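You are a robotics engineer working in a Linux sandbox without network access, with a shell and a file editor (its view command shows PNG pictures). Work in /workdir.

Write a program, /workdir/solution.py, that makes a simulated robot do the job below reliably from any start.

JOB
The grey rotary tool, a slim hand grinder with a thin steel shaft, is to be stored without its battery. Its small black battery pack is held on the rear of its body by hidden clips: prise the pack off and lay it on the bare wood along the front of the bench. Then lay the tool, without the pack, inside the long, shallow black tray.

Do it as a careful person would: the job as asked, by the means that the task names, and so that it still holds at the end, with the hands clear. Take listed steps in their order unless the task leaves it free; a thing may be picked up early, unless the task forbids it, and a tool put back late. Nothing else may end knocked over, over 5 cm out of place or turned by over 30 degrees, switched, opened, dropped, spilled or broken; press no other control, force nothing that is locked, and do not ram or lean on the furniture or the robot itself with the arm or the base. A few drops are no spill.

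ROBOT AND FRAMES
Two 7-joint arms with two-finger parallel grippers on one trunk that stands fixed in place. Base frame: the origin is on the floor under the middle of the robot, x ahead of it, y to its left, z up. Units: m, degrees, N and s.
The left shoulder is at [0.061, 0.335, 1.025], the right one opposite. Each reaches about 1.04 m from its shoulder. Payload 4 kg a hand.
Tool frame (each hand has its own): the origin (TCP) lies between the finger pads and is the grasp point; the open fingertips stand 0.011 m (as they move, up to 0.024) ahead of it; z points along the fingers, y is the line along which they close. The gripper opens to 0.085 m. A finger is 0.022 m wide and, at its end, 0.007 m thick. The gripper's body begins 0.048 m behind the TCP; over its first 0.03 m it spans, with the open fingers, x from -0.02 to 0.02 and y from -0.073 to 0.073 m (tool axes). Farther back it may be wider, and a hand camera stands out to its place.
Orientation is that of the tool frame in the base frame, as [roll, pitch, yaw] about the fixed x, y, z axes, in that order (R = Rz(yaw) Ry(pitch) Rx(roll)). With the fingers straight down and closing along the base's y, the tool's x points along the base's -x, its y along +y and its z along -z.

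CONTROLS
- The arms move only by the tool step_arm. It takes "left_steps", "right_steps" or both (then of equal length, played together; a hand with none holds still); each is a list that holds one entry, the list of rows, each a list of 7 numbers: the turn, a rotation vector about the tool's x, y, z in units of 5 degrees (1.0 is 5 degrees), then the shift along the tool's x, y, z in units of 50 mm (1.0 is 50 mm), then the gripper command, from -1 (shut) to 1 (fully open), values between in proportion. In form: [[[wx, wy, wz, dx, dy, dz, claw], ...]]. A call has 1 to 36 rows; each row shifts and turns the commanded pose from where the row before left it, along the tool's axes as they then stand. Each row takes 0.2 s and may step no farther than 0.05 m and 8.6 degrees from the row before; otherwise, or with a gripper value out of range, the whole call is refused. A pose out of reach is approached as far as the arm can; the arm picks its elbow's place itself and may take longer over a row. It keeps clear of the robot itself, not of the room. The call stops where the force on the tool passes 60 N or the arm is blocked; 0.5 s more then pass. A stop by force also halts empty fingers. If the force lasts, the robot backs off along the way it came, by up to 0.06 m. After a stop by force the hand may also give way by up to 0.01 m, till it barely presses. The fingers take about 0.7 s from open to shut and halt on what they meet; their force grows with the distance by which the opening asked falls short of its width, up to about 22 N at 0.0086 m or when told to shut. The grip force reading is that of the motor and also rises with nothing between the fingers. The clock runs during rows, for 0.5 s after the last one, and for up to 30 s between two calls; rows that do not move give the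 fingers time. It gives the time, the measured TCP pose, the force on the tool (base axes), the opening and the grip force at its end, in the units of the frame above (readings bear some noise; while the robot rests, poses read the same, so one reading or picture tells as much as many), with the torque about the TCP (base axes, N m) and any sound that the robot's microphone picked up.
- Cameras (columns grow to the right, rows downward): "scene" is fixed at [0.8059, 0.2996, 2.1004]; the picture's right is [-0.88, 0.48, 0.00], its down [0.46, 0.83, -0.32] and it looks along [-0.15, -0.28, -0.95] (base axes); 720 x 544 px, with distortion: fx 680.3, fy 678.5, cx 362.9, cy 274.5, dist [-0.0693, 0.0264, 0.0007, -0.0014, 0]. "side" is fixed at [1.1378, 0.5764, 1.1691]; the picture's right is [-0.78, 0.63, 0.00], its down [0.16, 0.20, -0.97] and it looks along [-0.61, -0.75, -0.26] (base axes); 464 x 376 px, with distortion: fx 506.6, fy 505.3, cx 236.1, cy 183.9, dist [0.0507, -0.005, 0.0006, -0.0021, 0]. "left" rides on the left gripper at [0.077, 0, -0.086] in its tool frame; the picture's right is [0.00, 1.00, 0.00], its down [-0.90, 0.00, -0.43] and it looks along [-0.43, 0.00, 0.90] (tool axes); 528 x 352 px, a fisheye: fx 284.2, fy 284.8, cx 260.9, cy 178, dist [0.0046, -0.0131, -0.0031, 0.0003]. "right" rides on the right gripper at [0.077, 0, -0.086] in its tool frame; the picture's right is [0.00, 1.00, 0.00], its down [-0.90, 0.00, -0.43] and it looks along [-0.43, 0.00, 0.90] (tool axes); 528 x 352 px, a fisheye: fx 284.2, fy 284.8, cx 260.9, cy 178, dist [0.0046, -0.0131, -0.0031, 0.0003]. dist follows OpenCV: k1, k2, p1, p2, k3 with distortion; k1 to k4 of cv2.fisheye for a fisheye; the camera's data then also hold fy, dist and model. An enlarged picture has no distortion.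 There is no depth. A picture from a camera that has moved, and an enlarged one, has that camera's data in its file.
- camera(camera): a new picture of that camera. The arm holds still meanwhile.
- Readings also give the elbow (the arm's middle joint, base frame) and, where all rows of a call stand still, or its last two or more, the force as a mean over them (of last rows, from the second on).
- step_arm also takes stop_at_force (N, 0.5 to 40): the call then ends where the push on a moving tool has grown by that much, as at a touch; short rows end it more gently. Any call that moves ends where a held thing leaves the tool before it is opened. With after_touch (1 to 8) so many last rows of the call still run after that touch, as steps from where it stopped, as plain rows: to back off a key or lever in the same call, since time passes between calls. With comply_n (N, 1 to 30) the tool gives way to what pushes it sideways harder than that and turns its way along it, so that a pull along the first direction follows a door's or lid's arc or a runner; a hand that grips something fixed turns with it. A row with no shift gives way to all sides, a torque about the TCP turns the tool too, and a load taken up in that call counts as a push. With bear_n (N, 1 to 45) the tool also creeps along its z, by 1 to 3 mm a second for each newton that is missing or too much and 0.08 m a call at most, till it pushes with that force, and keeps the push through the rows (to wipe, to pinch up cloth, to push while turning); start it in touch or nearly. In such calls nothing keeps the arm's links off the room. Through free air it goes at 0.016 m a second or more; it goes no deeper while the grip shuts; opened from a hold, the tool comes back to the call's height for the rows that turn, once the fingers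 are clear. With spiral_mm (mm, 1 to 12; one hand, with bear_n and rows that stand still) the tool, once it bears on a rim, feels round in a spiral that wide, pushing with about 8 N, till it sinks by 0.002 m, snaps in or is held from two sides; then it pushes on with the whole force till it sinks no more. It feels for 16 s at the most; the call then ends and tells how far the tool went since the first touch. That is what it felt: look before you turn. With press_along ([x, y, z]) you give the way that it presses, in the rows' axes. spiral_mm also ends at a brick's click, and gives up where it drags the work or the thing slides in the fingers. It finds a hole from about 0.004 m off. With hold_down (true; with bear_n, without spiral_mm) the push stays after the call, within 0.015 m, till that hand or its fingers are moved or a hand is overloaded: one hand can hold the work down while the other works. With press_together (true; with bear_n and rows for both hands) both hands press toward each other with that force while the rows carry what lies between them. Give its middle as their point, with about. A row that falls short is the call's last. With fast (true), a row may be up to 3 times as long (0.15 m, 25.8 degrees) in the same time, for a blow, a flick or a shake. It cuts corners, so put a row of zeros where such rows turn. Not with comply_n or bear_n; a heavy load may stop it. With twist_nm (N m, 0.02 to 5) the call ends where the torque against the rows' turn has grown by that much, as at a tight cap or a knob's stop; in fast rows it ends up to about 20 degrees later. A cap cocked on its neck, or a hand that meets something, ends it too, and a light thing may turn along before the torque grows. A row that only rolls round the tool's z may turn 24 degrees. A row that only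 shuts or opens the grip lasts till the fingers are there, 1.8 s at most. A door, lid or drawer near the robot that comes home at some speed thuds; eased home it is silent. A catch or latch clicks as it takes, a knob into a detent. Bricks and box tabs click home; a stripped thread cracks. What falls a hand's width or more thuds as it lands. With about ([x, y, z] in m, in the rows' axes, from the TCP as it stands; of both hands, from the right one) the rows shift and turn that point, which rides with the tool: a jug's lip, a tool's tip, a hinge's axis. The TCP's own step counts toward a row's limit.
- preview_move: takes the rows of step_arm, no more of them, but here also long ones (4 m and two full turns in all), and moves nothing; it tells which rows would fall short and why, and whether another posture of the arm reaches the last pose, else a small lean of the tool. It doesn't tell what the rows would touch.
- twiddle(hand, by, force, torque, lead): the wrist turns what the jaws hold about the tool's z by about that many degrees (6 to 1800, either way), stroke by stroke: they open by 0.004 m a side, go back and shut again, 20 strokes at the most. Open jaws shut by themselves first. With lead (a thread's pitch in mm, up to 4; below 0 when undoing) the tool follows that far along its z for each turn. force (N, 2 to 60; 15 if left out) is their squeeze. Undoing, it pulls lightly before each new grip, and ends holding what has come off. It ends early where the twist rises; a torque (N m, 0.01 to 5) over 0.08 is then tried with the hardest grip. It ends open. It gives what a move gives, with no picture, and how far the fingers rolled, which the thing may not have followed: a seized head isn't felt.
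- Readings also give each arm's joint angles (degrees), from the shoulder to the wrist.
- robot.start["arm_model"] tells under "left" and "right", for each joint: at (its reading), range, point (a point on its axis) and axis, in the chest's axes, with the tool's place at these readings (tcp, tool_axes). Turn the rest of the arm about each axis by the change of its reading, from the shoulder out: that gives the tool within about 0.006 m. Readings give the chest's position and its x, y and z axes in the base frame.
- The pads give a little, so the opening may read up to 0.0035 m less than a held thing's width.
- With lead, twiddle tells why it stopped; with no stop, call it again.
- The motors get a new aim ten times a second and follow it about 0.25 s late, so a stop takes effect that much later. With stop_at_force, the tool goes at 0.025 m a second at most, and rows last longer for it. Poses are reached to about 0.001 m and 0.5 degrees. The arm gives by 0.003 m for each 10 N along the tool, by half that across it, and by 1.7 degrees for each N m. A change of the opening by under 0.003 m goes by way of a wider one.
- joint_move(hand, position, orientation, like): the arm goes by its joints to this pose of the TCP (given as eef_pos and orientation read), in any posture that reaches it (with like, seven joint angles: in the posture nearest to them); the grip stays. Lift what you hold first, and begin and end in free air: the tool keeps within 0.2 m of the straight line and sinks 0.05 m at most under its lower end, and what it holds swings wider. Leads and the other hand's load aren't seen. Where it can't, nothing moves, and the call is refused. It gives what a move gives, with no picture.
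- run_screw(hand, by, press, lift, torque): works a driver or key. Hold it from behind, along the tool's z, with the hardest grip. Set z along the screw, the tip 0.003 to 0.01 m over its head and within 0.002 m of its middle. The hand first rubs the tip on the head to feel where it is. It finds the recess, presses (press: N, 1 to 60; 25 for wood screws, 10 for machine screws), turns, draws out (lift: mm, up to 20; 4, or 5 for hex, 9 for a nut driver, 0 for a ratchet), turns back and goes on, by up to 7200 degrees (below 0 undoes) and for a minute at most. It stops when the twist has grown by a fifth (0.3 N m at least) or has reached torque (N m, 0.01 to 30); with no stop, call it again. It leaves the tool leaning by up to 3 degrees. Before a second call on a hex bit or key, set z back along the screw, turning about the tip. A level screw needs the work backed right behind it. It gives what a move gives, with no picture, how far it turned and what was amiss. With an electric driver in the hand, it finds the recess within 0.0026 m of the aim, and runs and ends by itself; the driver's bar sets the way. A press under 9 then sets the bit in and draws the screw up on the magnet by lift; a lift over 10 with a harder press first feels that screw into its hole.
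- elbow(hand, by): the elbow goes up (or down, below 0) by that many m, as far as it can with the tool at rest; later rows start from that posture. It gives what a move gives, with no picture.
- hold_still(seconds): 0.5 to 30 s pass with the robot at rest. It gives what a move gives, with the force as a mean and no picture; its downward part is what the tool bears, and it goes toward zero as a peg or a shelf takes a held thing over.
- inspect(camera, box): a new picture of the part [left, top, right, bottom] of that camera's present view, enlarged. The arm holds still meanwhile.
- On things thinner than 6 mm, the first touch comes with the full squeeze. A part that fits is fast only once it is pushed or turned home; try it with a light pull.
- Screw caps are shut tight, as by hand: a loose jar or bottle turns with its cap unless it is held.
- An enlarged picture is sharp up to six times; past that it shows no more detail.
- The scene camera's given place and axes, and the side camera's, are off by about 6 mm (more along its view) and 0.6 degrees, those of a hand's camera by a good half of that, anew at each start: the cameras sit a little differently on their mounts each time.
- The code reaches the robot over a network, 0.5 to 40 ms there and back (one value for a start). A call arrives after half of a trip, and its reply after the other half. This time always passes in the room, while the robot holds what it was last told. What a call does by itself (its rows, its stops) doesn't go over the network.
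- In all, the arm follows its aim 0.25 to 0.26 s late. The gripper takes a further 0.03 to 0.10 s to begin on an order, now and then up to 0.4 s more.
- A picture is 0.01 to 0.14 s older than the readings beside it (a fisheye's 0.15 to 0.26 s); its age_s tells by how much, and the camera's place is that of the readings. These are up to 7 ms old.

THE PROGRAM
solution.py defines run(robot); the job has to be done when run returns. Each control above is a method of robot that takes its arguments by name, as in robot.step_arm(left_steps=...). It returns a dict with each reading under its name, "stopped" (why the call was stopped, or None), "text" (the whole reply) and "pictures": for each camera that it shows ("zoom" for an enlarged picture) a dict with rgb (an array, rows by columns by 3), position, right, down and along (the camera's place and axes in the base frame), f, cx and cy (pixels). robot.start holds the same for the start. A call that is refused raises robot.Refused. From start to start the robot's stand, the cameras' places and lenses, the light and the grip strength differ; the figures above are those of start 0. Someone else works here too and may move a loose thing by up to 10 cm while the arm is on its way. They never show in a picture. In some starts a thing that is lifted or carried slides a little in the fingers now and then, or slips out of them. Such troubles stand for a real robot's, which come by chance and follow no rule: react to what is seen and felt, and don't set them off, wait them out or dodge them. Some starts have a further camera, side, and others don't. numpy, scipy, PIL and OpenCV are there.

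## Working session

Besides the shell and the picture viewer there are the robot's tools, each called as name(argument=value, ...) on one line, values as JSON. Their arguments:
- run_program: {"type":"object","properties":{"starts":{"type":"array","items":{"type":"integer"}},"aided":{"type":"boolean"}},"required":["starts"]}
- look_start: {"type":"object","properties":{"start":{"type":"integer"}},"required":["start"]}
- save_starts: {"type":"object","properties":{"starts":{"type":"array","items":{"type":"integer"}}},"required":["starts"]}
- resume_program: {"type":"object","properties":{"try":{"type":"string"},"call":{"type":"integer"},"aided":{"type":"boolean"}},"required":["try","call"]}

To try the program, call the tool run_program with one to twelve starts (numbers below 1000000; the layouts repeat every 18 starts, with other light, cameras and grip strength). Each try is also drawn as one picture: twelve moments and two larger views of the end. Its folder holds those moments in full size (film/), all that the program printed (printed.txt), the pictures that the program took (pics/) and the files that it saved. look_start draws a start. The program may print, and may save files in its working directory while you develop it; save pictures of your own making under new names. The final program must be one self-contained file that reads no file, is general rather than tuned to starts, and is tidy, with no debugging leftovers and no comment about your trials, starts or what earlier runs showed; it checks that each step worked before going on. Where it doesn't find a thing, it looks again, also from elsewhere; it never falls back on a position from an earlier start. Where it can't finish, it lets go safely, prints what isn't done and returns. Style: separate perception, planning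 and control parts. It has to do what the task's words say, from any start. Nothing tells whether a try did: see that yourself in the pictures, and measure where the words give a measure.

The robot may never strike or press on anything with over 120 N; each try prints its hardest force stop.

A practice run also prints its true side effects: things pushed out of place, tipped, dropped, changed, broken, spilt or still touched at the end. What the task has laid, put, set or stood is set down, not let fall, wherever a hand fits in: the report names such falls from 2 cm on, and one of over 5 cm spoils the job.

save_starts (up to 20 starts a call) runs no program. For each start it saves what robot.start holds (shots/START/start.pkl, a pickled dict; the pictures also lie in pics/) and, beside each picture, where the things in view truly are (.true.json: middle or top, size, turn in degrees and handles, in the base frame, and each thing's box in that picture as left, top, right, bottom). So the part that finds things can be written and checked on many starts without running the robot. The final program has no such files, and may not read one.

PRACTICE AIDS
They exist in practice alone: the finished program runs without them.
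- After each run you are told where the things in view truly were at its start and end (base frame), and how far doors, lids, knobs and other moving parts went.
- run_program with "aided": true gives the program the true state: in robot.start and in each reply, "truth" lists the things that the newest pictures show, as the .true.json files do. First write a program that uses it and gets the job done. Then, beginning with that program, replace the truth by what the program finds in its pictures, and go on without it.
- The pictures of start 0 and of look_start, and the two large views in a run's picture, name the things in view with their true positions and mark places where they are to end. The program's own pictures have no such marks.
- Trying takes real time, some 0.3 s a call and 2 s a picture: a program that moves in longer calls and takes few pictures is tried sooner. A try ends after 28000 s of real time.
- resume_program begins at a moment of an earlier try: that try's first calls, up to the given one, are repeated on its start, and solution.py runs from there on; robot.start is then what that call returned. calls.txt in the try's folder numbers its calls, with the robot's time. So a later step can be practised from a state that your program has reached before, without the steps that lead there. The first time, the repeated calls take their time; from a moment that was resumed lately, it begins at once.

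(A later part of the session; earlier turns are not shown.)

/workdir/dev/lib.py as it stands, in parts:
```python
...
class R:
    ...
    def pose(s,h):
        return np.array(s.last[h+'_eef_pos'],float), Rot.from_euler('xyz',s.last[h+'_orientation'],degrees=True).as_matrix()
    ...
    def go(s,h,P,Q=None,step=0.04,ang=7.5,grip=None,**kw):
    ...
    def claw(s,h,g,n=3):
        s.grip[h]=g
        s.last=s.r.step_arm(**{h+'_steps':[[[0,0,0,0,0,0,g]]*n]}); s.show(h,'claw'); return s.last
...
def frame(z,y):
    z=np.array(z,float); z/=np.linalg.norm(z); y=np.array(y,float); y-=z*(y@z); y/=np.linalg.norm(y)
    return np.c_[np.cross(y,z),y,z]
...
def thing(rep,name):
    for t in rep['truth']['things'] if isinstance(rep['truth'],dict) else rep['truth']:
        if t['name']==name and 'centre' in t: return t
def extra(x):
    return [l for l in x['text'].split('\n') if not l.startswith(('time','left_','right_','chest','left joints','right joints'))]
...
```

View /tmp/a.png

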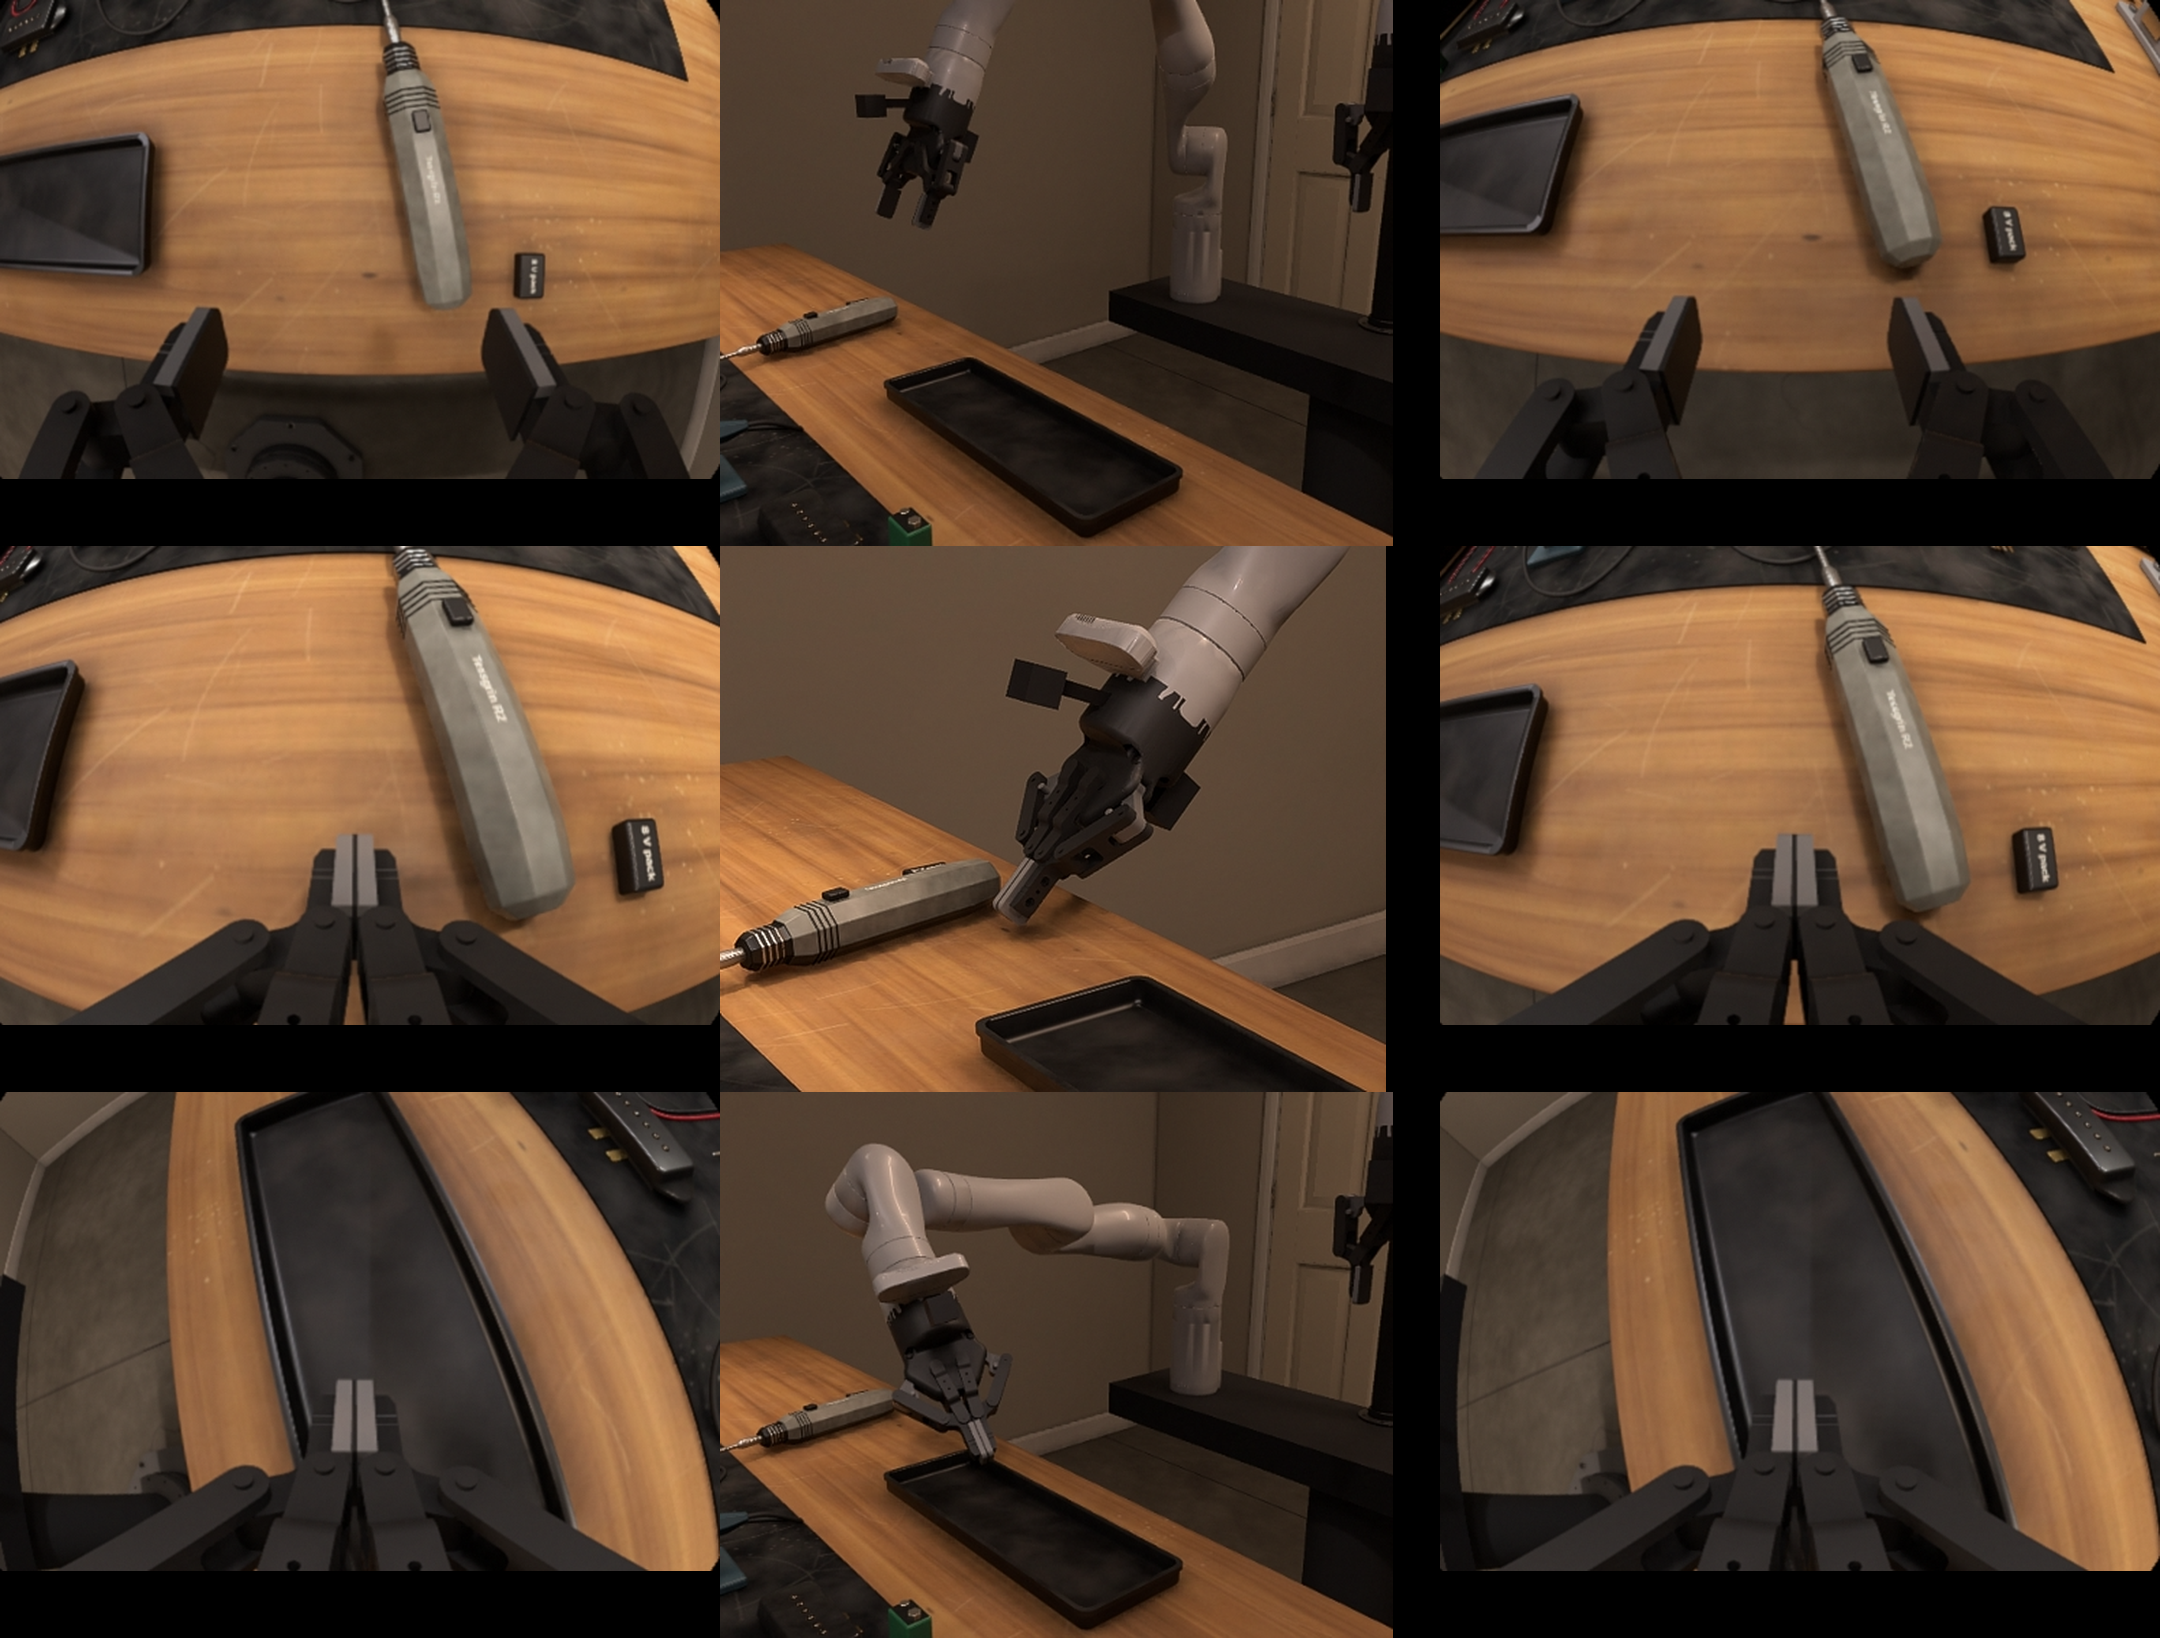

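```bash
cd /workdir; cat > dev/cam.py <<'EOF'
import numpy as np, cv2, json
from PIL import Image
def load(png):
    d=json.load(open(png[:-4]+'.json')); d['rgb']=np.array(Image.open(png).convert('RGB')); return d
def project(c,P):
    P=np.asarray(P,float); d=P-np.asarray(c['position'])
    x=d@np.asarray(c['right']); y=d@np.asarray(c['down']); z=d@np.asarray(c['along'])
    k=c.get('dist')
    if c.get('model')=='fisheye':
        r=np.hypot(x,y)+1e-12; t=np.arctan2(r,z); t2=t*t
        s=t*(1+t2*(k[0]+t2*(k[1]+t2*(k[2]+t2*k[3]))))/r; a=x*s; b=y*s
    else:
        a=x/z; b=y/z
        if k is not None:
            r2=a*a+b*b; s=1+r2*(k[0]+r2*(k[1]+r2*k[4]))
            a,b=a*s+2*k[2]*a*b+k[3]*(r2+2*a*a), b*s+k[2]*(r2+2*b*b)+2*k[3]*a*b
    return np.stack([c['f']*a+c['cx'],c.get('fy',c['f'])*b+c['cy']],-1)
def warp(c,o,ex,ey,nx,ny):
    i,j=np.meshgrid(np.arange(nx),np.arange(ny))
    P=np.asarray(o)+i[...,None]*np.asarray(ex)+j[...,None]*np.asarray(ey)
    uv=project(c,P).astype(np.float32)
    return cv2.remap(c['rgb'],uv[...,0],uv[...,1],cv2.INTER_CUBIC)
EOF
cat > dev/e5.py <<'EOF'
def lean(L,head=0,roll=0):
    a=np.radians(L)
    return Rot.from_euler('z',head,degrees=True).as_matrix()@Rot.from_euler('x',-roll,degrees=True).as_matrix()@frame([np.sin(a),0,-np.cos(a)],[0,-1,0])
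def box(c,P,m=8):
    uv=project(c,P); return [int(v) for v in [*(uv.min(0)-m),*(uv.max(0)+m)]]
def run(robot):
    r=R(robot)
    sc=robot.start['pictures']['scene']; sd=robot.start['pictures']['side']
    t=np.array(thing(robot.start,'rotary tool')['centre']); tr=np.array(thing(robot.start,'black tool tray')['centre'])
    robot.inspect(camera='scene',box=box(sc,[t+[-0.1,-0.03,0],t+[0.19,0.03,0]]))
    robot.inspect(camera='scene',box=box(sc,[t+[-0.1,-0.03,0],t+[0.04,0.03,0]]))
    robot.inspect(camera='scene',box=box(sc,[t+[0.04,-0.03,0],t+[0.19,0.03,0]]))
    robot.inspect(camera='scene',box=box(sc,[tr+[-0.06,-0.16,0],tr+[0.06,0.16,0]]))
    robot.inspect(camera='scene',box=box(sc,[tr+[-0.06,-0.16,0],tr+[0.06,-0.08,0]]))
    # hand seen square from the side camera
    d=np.array(sd['along']); d[2]=0; d/=np.linalg.norm(d)
    P=np.array([0.62,0.0,1.0])
    Q=frame([0,0,-1],-d)
    r.go('left',P,Q)
    robot.inspect(camera='side',box=box(sd,[P+[0,0,-0.04]+0.14*Q[:,0],P+[0,0,0.25]-0.14*Q[:,0]]))
    r.claw('left',-0.2)
    robot.inspect(camera='side',box=box(sd,[P+[0,0,-0.04]+0.06*Q[:,0],P+[0,0,0.06]-0.06*Q[:,0]]))
    Q=frame([0,0,-1],np.cross([0,0,1],-d))
    r.go('left',P,Q)
    robot.inspect(camera='side',box=box(sd,[P+[0,0,-0.04]+0.14*Q[:,1],P+[0,0,0.25]-0.14*Q[:,1]]))
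    r.claw('left',1)
    robot.inspect(camera='side',box=box(sd,[P+[0,0,-0.04]+0.14*Q[:,1],P+[0,0,0.25]-0.14*Q[:,1]]))
EOF
(cat dev/lib.py; sed -n '/^def project/,/^def warp/p' dev/cam.py | head -n -1; cat dev/e5.py) > solution.py; python3 -c "
import pickle
for s in range(18):
    d=pickle.load(open(f'shots/{s}/start.pkl','rb')); c=d['pictures']['side']; print(s,c['position'],c['along'],c['f'], d['pictures']['right']['f'], d['pictures']['right']['rgb'].shape)"
```

```text
0 [1.1378 0.5764 1.1691] [-0.6097 -0.7493 -0.2585] 506.6 284.2 (352, 528, 3)
1 [0.9056 0.7221 1.2374] [-0.3504 -0.8639 -0.3619] 455.5 284.2 (352, 528, 3)
2 [1.2267 0.4409 1.2024] [-0.7788 -0.5529 -0.2963] 508.1 284.2 (352, 528, 3)
3 [ 1.3866 -0.0703  1.1569] [-0.9705  0.1004 -0.2193] 508.1 284.2 (352, 528, 3)
4 [1.2949 0.4673 1.2693] [-0.7602 -0.5492 -0.3471] 497.9 284.2 (352, 528, 3)
5 [1.1957 0.507  1.1743] [-0.723  -0.6396 -0.2612] 508.1 284.2 (352, 528, 3)
6 [1.3539 0.2266 1.1906] [-0.9086 -0.3245 -0.2629] 508.1 284.2 (352, 528, 3)
7 [1.3491 0.8876 1.2864] [-0.6136 -0.7417 -0.2708] 508.1 284.2 (352, 528, 3)
8 [ 1.2397 -0.8367  1.3005] [-0.6076  0.7408 -0.2864] 508.1 284.2 (352, 528, 3)
9 [1.339  0.2881 1.2744] [-0.8648 -0.3354 -0.3737] 508.1 284.2 (352, 528, 3)
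10 [ 0.8964 -0.6723  1.1645] [-0.4614  0.8589 -0.2222] 508.1 284.2 (352, 528, 3)
11 [ 0.7793 -1.0117  1.3885] [-0.3826  0.845  -0.3736] 430.4 284.2 (352, 528, 3)
12 [1.2294 0.4177 1.2749] [-0.768  -0.5108 -0.3864] 505.2 284.2 (352, 528, 3)
13 [0.7202 0.7517 1.3242] [-0.1499 -0.8794 -0.4519] 449.3 284.2 (352, 528, 3)
14 [0.6729 0.7803 1.2588] [-0.0974 -0.9238 -0.3704] 472.8 284.2 (352, 528, 3)
15 [1.1371 0.9765 1.3439] [-0.4738 -0.8183 -0.3255] 508.1 284.2 (352, 528, 3)
16 [ 1.0931 -0.4865  1.2071] [-0.6958  0.6458 -0.3144] 505.7 284.2 (352, 528, 3)
17 [ 1.001  -0.5787  1.1544] [-0.5996  0.7693 -0.2207] 502.6 284.2 (352, 528, 3)
```

run_program(starts=[1], aided=true)

```text
start 1: the program crashed; ended at 2 s after 7 calls; force stops 0; side effects: none; picture: runs/006_start1/film.png
truly, at the start (base frame, m): rotary tool middle [0.736, -0.15, 0.877], turned 180.0 degrees; bench front strip top [0.805, 0.45, 0.86], turned -90.0 degrees; black tool tray top [0.8, 0.15, 0.863], turned -90.0 degrees; rotary tool battery pack middle [0.692, -0.15, 0.901], turned 180.0 degrees; rotary tool switch middle [0.763, -0.15, 0.897], slid to 0.0 (shut 0.0, open 0.012); black tool tray middle [0.8, 0.15, 0.869], turned -90.0 degrees
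truly, at the end (base frame, m): rotary tool middle [0.736, -0.15, 0.877], turned 180.0 degrees; bench front strip top [0.805, 0.45, 0.86], turned -90.0 degrees; black tool tray top [0.8, 0.15, 0.863], turned -90.0 degrees; rotary tool battery pack middle [0.692, -0.15, 0.901], turned 180.0 degrees; rotary tool switch middle [0.763, -0.15, 0.897], slid to 0.0 (shut 0.0, open 0.012); black tool tray middle [0.8, 0.15, 0.869], turned -90.0 degrees; rotary tool spindle middle [0.865, -0.15, 0.877], turned to 0.0 degrees (shut 0.0, open 360.0); black spare pickup middle [0.99, 0.19, 0.873], turned -90.0 degrees; green battery middle [0.96, 0.265, 0.887], turned -90.0 degrees
truly, parts that move: rotary tool switch slides from 0 (shut) to 12 (open) mm: 0 at the start, 0 to 0 on the way, 0 at the end; rotary tool spindle turns from 0 (shut) to 360 (open) degrees: 0 at the start, 0 to 0 on the way, 0 at the end
go left t 2.0 [0.6206, 0.001, 0.999] [180.0, -0.4, 158.0] F [0.1, 0.5, 0.1] T [0.02, -0.01, -0.02] w 0.0853 0.0 stop None {}
Traceback (most recent call last):
  File "solution.py", line 79, in run
    robot.inspect(camera='side',box=box(sd,[P+[0,0,-0.04]+0.14*Q[:,0],P+[0,0,0.25]-0.14*Q[:,0]]))
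    ~~~~~~~~~~~~~^^^^^^^^^^^^^^^^^^^^^^^^^^^^^^^^^^^^^^^^^^^^^^^^^^^^^^^^^^^^^^^^^^^^^^^^^^^^^^^^
Refused: -10 is not a number from 0 to 376
```

```bash
cd /workdir; sed -i 's|uv=project(c,P); return .*|uv=project(c,P); h,w=c["rgb"].shape[:2]; return [int(v) for v in np.clip([*(uv.min(0)-m),*(uv.max(0)+m)],0,[w,h,w,h])]|; s|P=np.array(\[0.62,0.0,1.0\])|P=np.array([0.62,0.0,0.96])|' dev/e5.py; (cat dev/lib.py; sed -n '/^def project/,/^def warp/p' dev/cam.py | head -n -1; cat dev/e5.py) > solution.py
```

```text
(no output)
```

run_program(starts=[1], aided=true)

```text
start 1: the program ran to its end; ended at 9 s after 13 calls; force stops 0; side effects: none; picture: runs/007_start1/film.png
truly, at the start (base frame, m): rotary tool middle [0.736, -0.15, 0.877], turned 180.0 degrees; bench front strip top [0.805, 0.45, 0.86], turned -90.0 degrees; black tool tray top [0.8, 0.15, 0.863], turned -90.0 degrees; rotary tool battery pack middle [0.692, -0.15, 0.901], turned 180.0 degrees; rotary tool switch middle [0.763, -0.15, 0.897], slid to 0.0 (shut 0.0, open 0.012); black tool tray middle [0.8, 0.15, 0.869], turned -90.0 degrees
truly, at the end (base frame, m): rotary tool middle [0.736, -0.15, 0.877], turned 180.0 degrees; bench front strip top [0.805, 0.45, 0.86], turned -90.0 degrees; black tool tray top [0.8, 0.15, 0.863], turned -90.0 degrees; rotary tool battery pack middle [0.692, -0.15, 0.901], turned 180.0 degrees; rotary tool switch middle [0.763, -0.15, 0.897], slid to 0.0 (shut 0.0, open 0.012); black tool tray middle [0.8, 0.15, 0.869], turned -90.0 degrees; rotary tool spindle middle [0.865, -0.15, 0.877], turned to 0.0 degrees (shut 0.0, open 360.0); black spare pickup middle [0.99, 0.19, 0.873], turned -90.0 degrees; top tool chest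 drawer middle [0.911, -0.07, 0.651], slid to 0.0 (shut 0.0, open 0.375); green battery middle [0.96, 0.265, 0.887], turned -90.0 degrees
truly, parts that move: rotary tool switch slides from 0 (shut) to 12 (open) mm: 0 at the start, 0 to 0 on the way, 0 at the end; rotary tool spindle turns from 0 (shut) to 360 (open) degrees: 0 at the start, 0 to 0 on the way, 0 at the end; top tool chest drawer slides from 0 (shut) to 375 (open) mm: 0 at the start, 0 to 0 on the way, 0 at the end
go left t 2.3 [0.6197, 0.0006, 0.9594] [179.9, 0.0, 158.0] F [0.1, 0.4, 0.0] T [0.03, -0.01, -0.02] w 0.0853 0.0 stop None {}
claw left t 4.0 [0.6197, 0.0004, 0.96] [179.9, 0.1, 158.1] F [0.6, -0.6, 0.3] T [-0.01, 0.0, -0.02] w 0.0343 0.1 stop None {}
go left t 7.0 [0.6201, -0.0001, 0.9606] [179.8, 0.0, -112.1] F [0.5, -0.5, 0.3] T [0.0, 0.02, 0.01] w 0.0343 0.0 stop None {}
claw left t 8.6 [0.6201, 0.0002, 0.9596] [179.7, 0.0, -112.1] F [0.7, -0.3, 0.6] T [-0.01, 0.04, -0.01] w 0.0847 0.0 stop None {}
```

```bash
cd /workdir; ls runs/007_start1/pics/*zoom.png; cat > /tmp/o.py <<'EOF'
import sys; sys.path.insert(0,'dev')
from cam import *
import glob
from scipy.spatial.transform import Rotation as Rot
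f=sorted(glob.glob('runs/007_start1/pics/*zoom.png'))
def grid(im,x0,y0,s,step=10):
    im=np.clip((im/255.)**0.6*255,0,255).astype(np.uint8).copy()
    h,w=im.shape[:2]
    for mm in range(-400,400,step):
        i=int(round((mm-x0)/s))
        if 0<=i<w: cv2.line(im,(i,0),(i,8),(255,255,0),1); cv2.putText(im,str(mm),(i-10,20),0,0.35,(255,255,0),1); im[::6,i]=(0,255,255)
        j=int(round((mm-y0)/s))
        if 0<=j<h: cv2.putText(im,str(mm),(2,j+3),0,0.35,(255,255,0),1); im[j,::6]=(0,255,255)
    return im
s=0.15
ims=[]
for k,z in ((0,0.877),(0,0.894)):
    c=load(f[k]); ims.append(grid(warp(c,[0.647-0.025,-0.15-0.035,z],[s/1000,0,0],[0,s/1000,0],2000,460),-25,-35,s))
c=load(f[3]); ims.append(grid(warp(c,[0.8-0.075,0.15-0.17,0.878],[0,0.17/1000,0],[0.17/1000,0,0],2000,820),-170,-75,0.17))
Image.fromarray(np.vstack(ims)).save('/tmp/a.png')
ims=[]
for k,yaw,ax in ((5,158,0),(7,-112.1,1),(8,-112.1,1)):
    c=load(f[k]); R=Rot.from_euler('xyz',[180,0,yaw],degrees=True).as_matrix(); s=0.35
    ims.append(grid(warp(c,np.array([0.62,0,0.96])-0.11*R[:,ax]-0.23*R[:,2],R[:,ax]*s/1000,R[:,2]*s/1000,630,780),-110,-230,s,20))
Image.fromarray(np.hstack(ims)).save('/tmp/b.png')
EOF
python3 /tmp/o.py
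```

```text
runs/007_start1/pics/001_zoom.png
runs/007_start1/pics/002_zoom.png
runs/007_start1/pics/003_zoom.png
runs/007_start1/pics/004_zoom.png
runs/007_start1/pics/005_zoom.png
runs/007_start1/pics/007_zoom.png
runs/007_start1/pics/009_zoom.png
runs/007_start1/pics/012_zoom.png
runs/007_start1/pics/014_zoom.png
```

View /tmp/a.png

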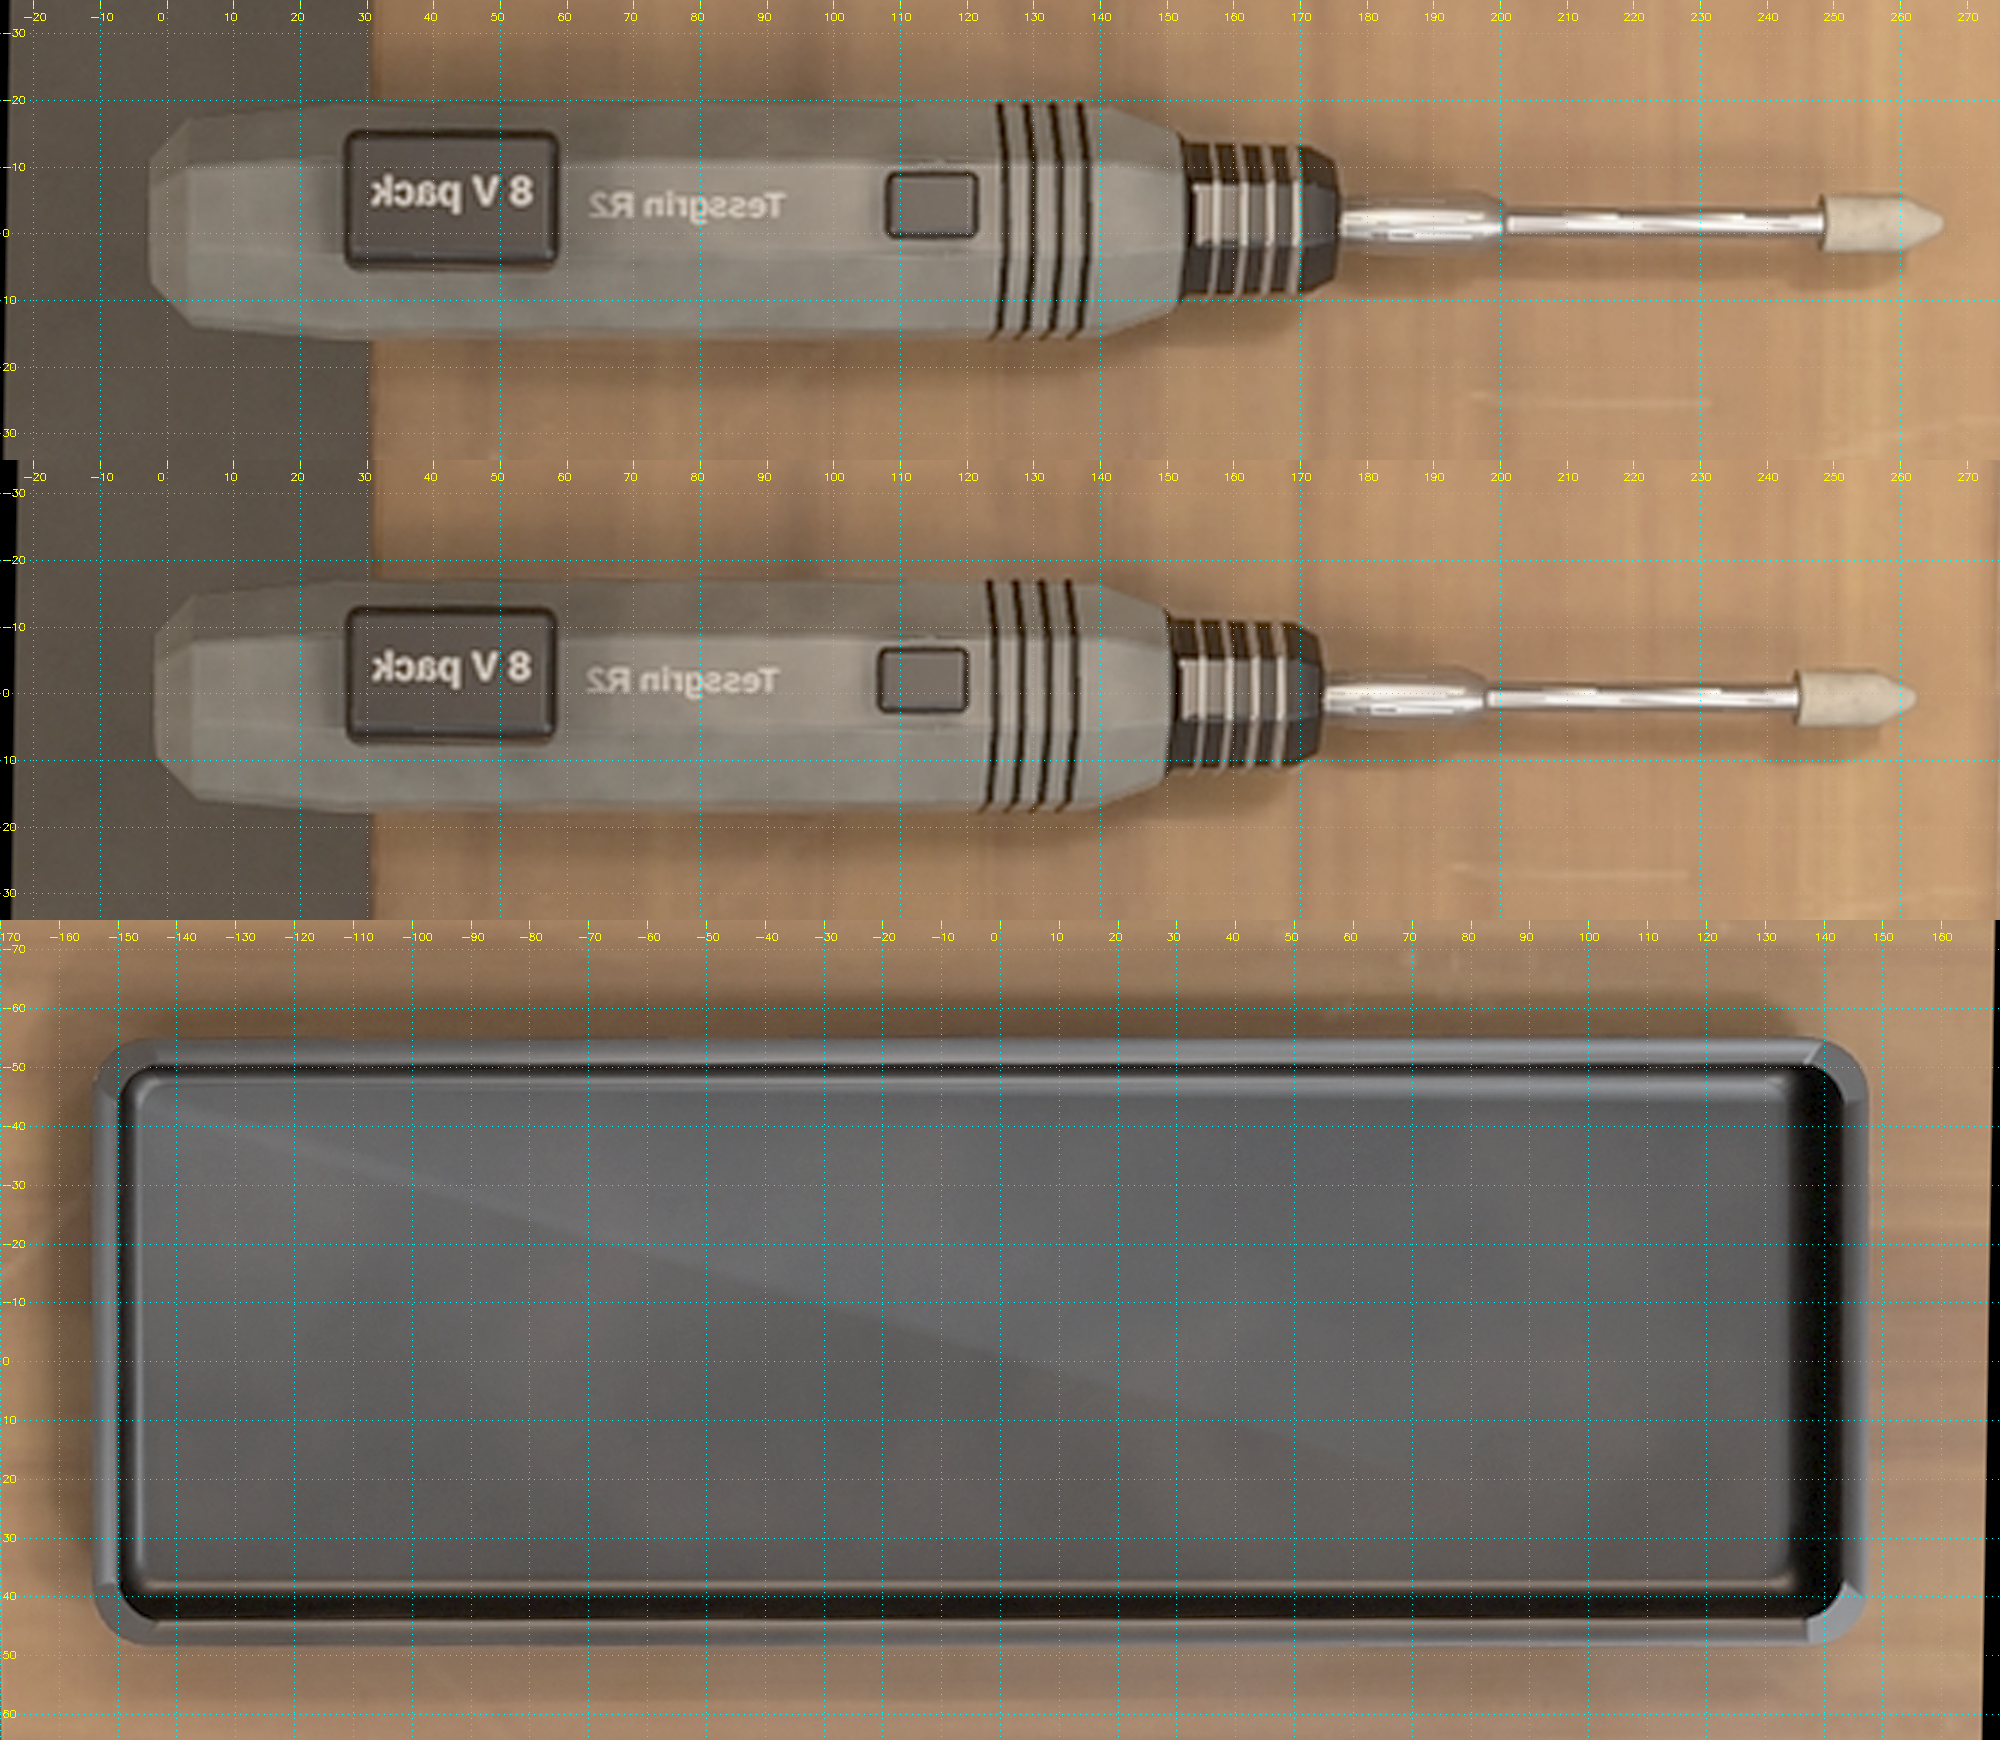

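View /tmp/b.png

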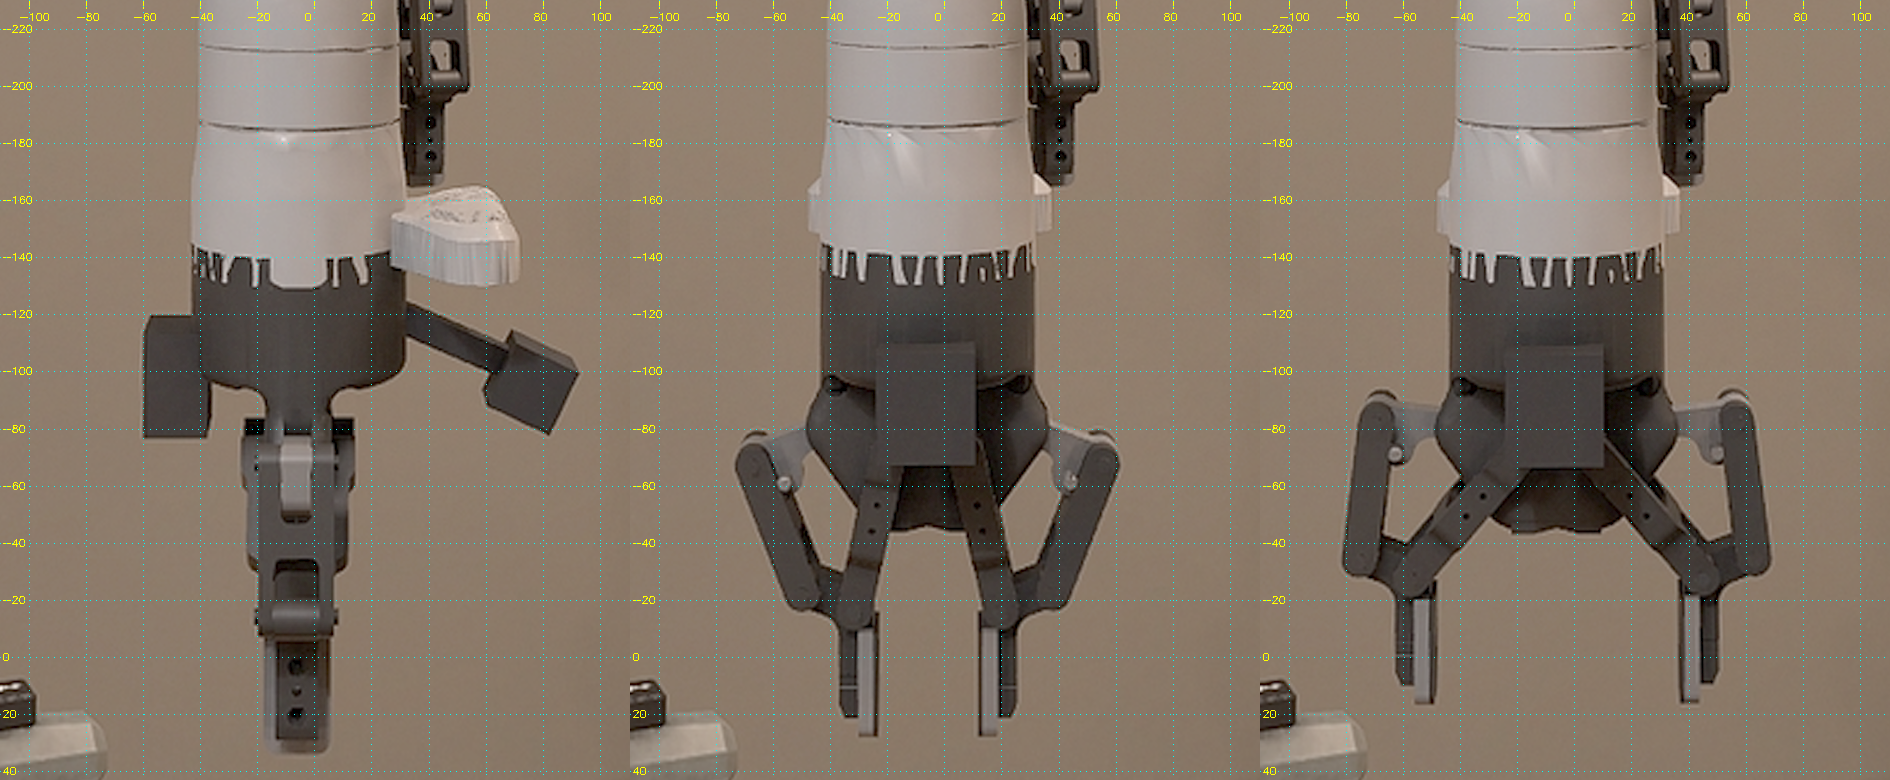

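```bash
cd /workdir; cat > dev/e6.py <<'EOF'
import pickle
def lean(L,head=0,roll=0,flip=True):
    a=np.radians(L)
    return Rot.from_euler('z',head,degrees=True).as_matrix()@Rot.from_euler('x',-roll,degrees=True).as_matrix()@frame([np.sin(a),0,-np.cos(a)],[0,-1 if flip else 1,0])
def run(robot):
    r=R(robot); log=[]; S={}
    def note(x):
        for n in ('rotary tool','black tool tray','rotary tool battery pack'):
            t=thing(x,n)
            if t: S[n]=t
    def shot(cam,tag):
        x=robot.camera(camera=cam); note(x)
        log.append(dict(tag=tag,cam=cam,pic=x['pictures'][cam],truth=x['truth'],read={k:v for k,v in x.items() if k not in('pictures','truth','text')}))
        pickle.dump(log,open('log.pkl','wb'))
        print('##',tag,x['time'],[(n[-4:],t['centre'],t['yaw'],t['tilt']) for n,t in S.items()])
    def tool():
        t=S['rotary tool']; h=(t['yaw'])%360-180; u=np.array([np.cos(np.radians(h)),np.sin(np.radians(h)),0])
        return np.array(t['centre'])-0.089*u,u,h
    def go(*a,**k):
        x=r.go(*a,**k); e=extra(x)
        if e: print('   !!',e)
        return x
    up=np.array([0,0,1.0])
    note(robot.start); shot('scene','start')
    rear,u,h=tool()
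    p,_=r.pose('right')
    go('right',[0.5,-0.25,1.1],lean(0,90))
    go('right',rear+0.095*u+0.14*up,lean(22,h))
    shot('right','survey')
    go('left',[0.48,-0.0,0.98],lean(70,0,flip=False))
    for i in range(3):
        rear,u,h=tool(); Q=lean(70,h,flip=False); P=rear+0.026*u+0.004*up
        go('left',P-0.075*Q[:,2],Q,grip=0.6)
        shot('right','prehold')
        if np.linalg.norm(tool()[0]-rear)<0.004: break
    go('left',P,Q,step=0.02,stop_at_force=6)
    shot('right','hold open')
    r.claw('left',-1)
    edge=[t for t in robot.start['truth'] if t['name']=='bench front strip'][0]['top'][0]-0.125
    Q=lean(70,0,flip=False); P=np.array([edge+0.011,np.clip(P[1],-0.22,-0.18),P[2]])
    go('left',P,Q,step=0.01,ang=3)
    shot('right','held')
    pk=np.array(S['rotary tool battery pack']['centre']); rear,u,h=tool()
    Qp=lean(3,h); G=pk+0.018*up
    go('right',G+0.04*up,Qp,grip=-0.05)
    shot('right','prepack')
    go('right',G,Qp,step=0.02,stop_at_force=5)
    shot('right','pack open')
    r.claw('right',-1)
    for i in range(10):
        x=robot.step_arm(right_steps=[[[0,0.1,0,0,0,-0.025,-1],[0,0,0,0,0,0,-1],[0,0,0,0,0,0,-1]]],about=[0.016,0,0.025]); r.last=x
        print('pull',i,x['right_mean force'],x['right_wrist_force'],x['right_eef_pos'],x['right_orientation'],x['right_grip_width'],x['right_grasp_force'],extra(x))
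        if 'pop' in x['text']: break
    go('right',G+0.008*up,Qp)
    shot('right','pack lifted')
    spot=np.array([edge+0.065,G[1]-0.12,G[2]+0.008])
    go('right',spot,Qp,step=0.025)
    shot('right','pack over')
    go('right',spot-0.05*up,Qp,stop_at_force=3)
    r.claw('right',-0.1)
    go('right',r.pose('right')[0]+0.05*up,Qp)
    shot('right','pack laid')
    r.claw('left',0.6)
    p,Q=r.pose('left'); go('left',p-0.09*Q[:,2],Q); go('left',[0.42,0.3,1.02],lean(50,0,flip=False))
    shot('scene','before pick')
    for i in range(3):
        rear,u,h=tool(); Q=lean(45,h); P=rear+0.085*u+0.012*up
        go('right',P-0.045*Q[:,2]+0.04*up,Q,grip=0.6)
        shot('right','prepick')
        if np.linalg.norm(tool()[0]-rear)<0.004: break
    go('right',P+0.03*up,Q)
    go('right',P,Q,stop_at_force=5)
    shot('right','pick open')
    r.claw('right',-1)
    go('right',P+0.03*up,Q,step=0.015)
    x=robot.hold_still(seconds=1.5); print('weight',x['right_mean force'],x['right_ft_torque'])
    shot('right','lifted')
    for i in range(3):
        t=S['black tool tray']; c=np.array(t['centre']); h=t['yaw']%180; u=np.array([np.cos(np.radians(h)),np.sin(np.radians(h)),0])
        Q=lean(45,h,17); P=c+0.011*up-0.134*u+Q@lean(45).T@np.array([0.085,0,0.012])
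        go('right',P+0.028*up,Q,step=0.02,ang=5)
        shot('right','hover'); shot('scene','hover')
        if np.linalg.norm(np.array(S['black tool tray']['centre'])-c)<0.004: break
    go('right',P-0.006*up,Q,stop_at_force=4)
    shot('right','down')
    r.claw('right',0.15)
    go('right',r.pose('right')[0]+0.04*up-0.05*Q[:,2],Q)
    shot('right','released')
    go('right',[0.5,-0.25,1.1],lean(20,30))
    shot('scene','end')
EOF
cat dev/lib.py dev/e6.py > solution.py
```

```text
(no output)
```

run_program(starts=[0,1], aided=true)

```text
start 0: the program crashed; ended at 0 s after 1 calls; force stops 0; side effects: none; picture: runs/008_start0/film.png
truly, at the start (base frame, m): rotary tool middle [0.736, -0.2, 0.877], turned 180.0 degrees; bench front strip top [0.805, 0.4, 0.86], turned -90.0 degrees; black tool tray top [0.8, 0.1, 0.863], turned -90.0 degrees; rotary tool battery pack middle [0.692, -0.2, 0.901], turned 180.0 degrees; black tool tray middle [0.8, 0.1, 0.869], turned -90.0 degrees; rotary tool switch middle [0.763, -0.2, 0.897], slid to 0.0 (shut 0.0, open 0.012)
truly, at the end (base frame, m): rotary tool middle [0.736, -0.2, 0.877], turned 180.0 degrees; bench front strip top [0.805, 0.4, 0.86], turned -90.0 degrees; black tool tray top [0.8, 0.1, 0.863], turned -90.0 degrees; rotary tool battery pack middle [0.692, -0.2, 0.901], turned 180.0 degrees; black tool tray middle [0.8, 0.1, 0.869], turned -90.0 degrees; rotary tool switch middle [0.763, -0.2, 0.897], slid to 0.0 (shut 0.0, open 0.012)
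truly, parts that move: rotary tool switch slides from 0 (shut) to 12 (open) mm: 0 at the start, 0 to 0 on the way, 0 at the end
Traceback (most recent call last):
  File "solution.py", line 70, in run
    note(robot.start); shot('scene','start')
                       ~~~~^^^^^^^^^^^^^^^^^
  File "solution.py", line 61, in shot
    print('##',tag,x['time'],[(n[-4:],t['centre'],t['yaw'],t['tilt']) for n,t in S.items()])
                   ~^^^^^^^^
KeyError: 'time'

start 1: the program crashed; ended at 0 s after 1 calls; force stops 0; side effects: none; picture: runs/008_start1/film.png
truly, at the start (base frame, m): rotary tool middle [0.736, -0.15, 0.877], turned 180.0 degrees; bench front strip top [0.805, 0.45, 0.86], turned -90.0 degrees; black tool tray top [0.8, 0.15, 0.863], turned -90.0 degrees; rotary tool battery pack middle [0.692, -0.15, 0.901], turned 180.0 degrees; rotary tool switch middle [0.763, -0.15, 0.897], slid to 0.0 (shut 0.0, open 0.012); black tool tray middle [0.8, 0.15, 0.869], turned -90.0 degrees
truly, at the end (base frame, m): rotary tool middle [0.736, -0.15, 0.877], turned 180.0 degrees; bench front strip top [0.805, 0.45, 0.86], turned -90.0 degrees; black tool tray top [0.8, 0.15, 0.863], turned -90.0 degrees; rotary tool battery pack middle [0.692, -0.15, 0.901], turned 180.0 degrees; rotary tool switch middle [0.763, -0.15, 0.897], slid to 0.0 (shut 0.0, open 0.012); black tool tray middle [0.8, 0.15, 0.869], turned -90.0 degrees
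truly, parts that move: rotary tool switch slides from 0 (shut) to 12 (open) mm: 0 at the start, 0 to 0 on the way, 0 at the end
Traceback (most recent call last):
  File "solution.py", line 70, in run
    note(robot.start); shot('scene','start')
                       ~~~~^^^^^^^^^^^^^^^^^
  File "solution.py", line 61, in shot
    print('##',tag,x['time'],[(n[-4:],t['centre'],t['yaw'],t['tilt']) for n,t in S.items()])
                   ~^^^^^^^^
KeyError: 'time'
```

```bash
cd /workdir; sed -i "s|x\['time'\],\[(n|r.last['time'],[(n|; s|read={k:v for k,v in x.items()|read={k:v for k,v in r.last.items()|; s|    r=R(robot); log=\[\]; S={}|    import sys; sys.stdout=open('log.txt','w',buffering=1)\n    r=R(robot); log=[]; S={}|" dev/e6.py; cat dev/lib.py dev/e6.py > solution.py
```

```text
(no output)
```

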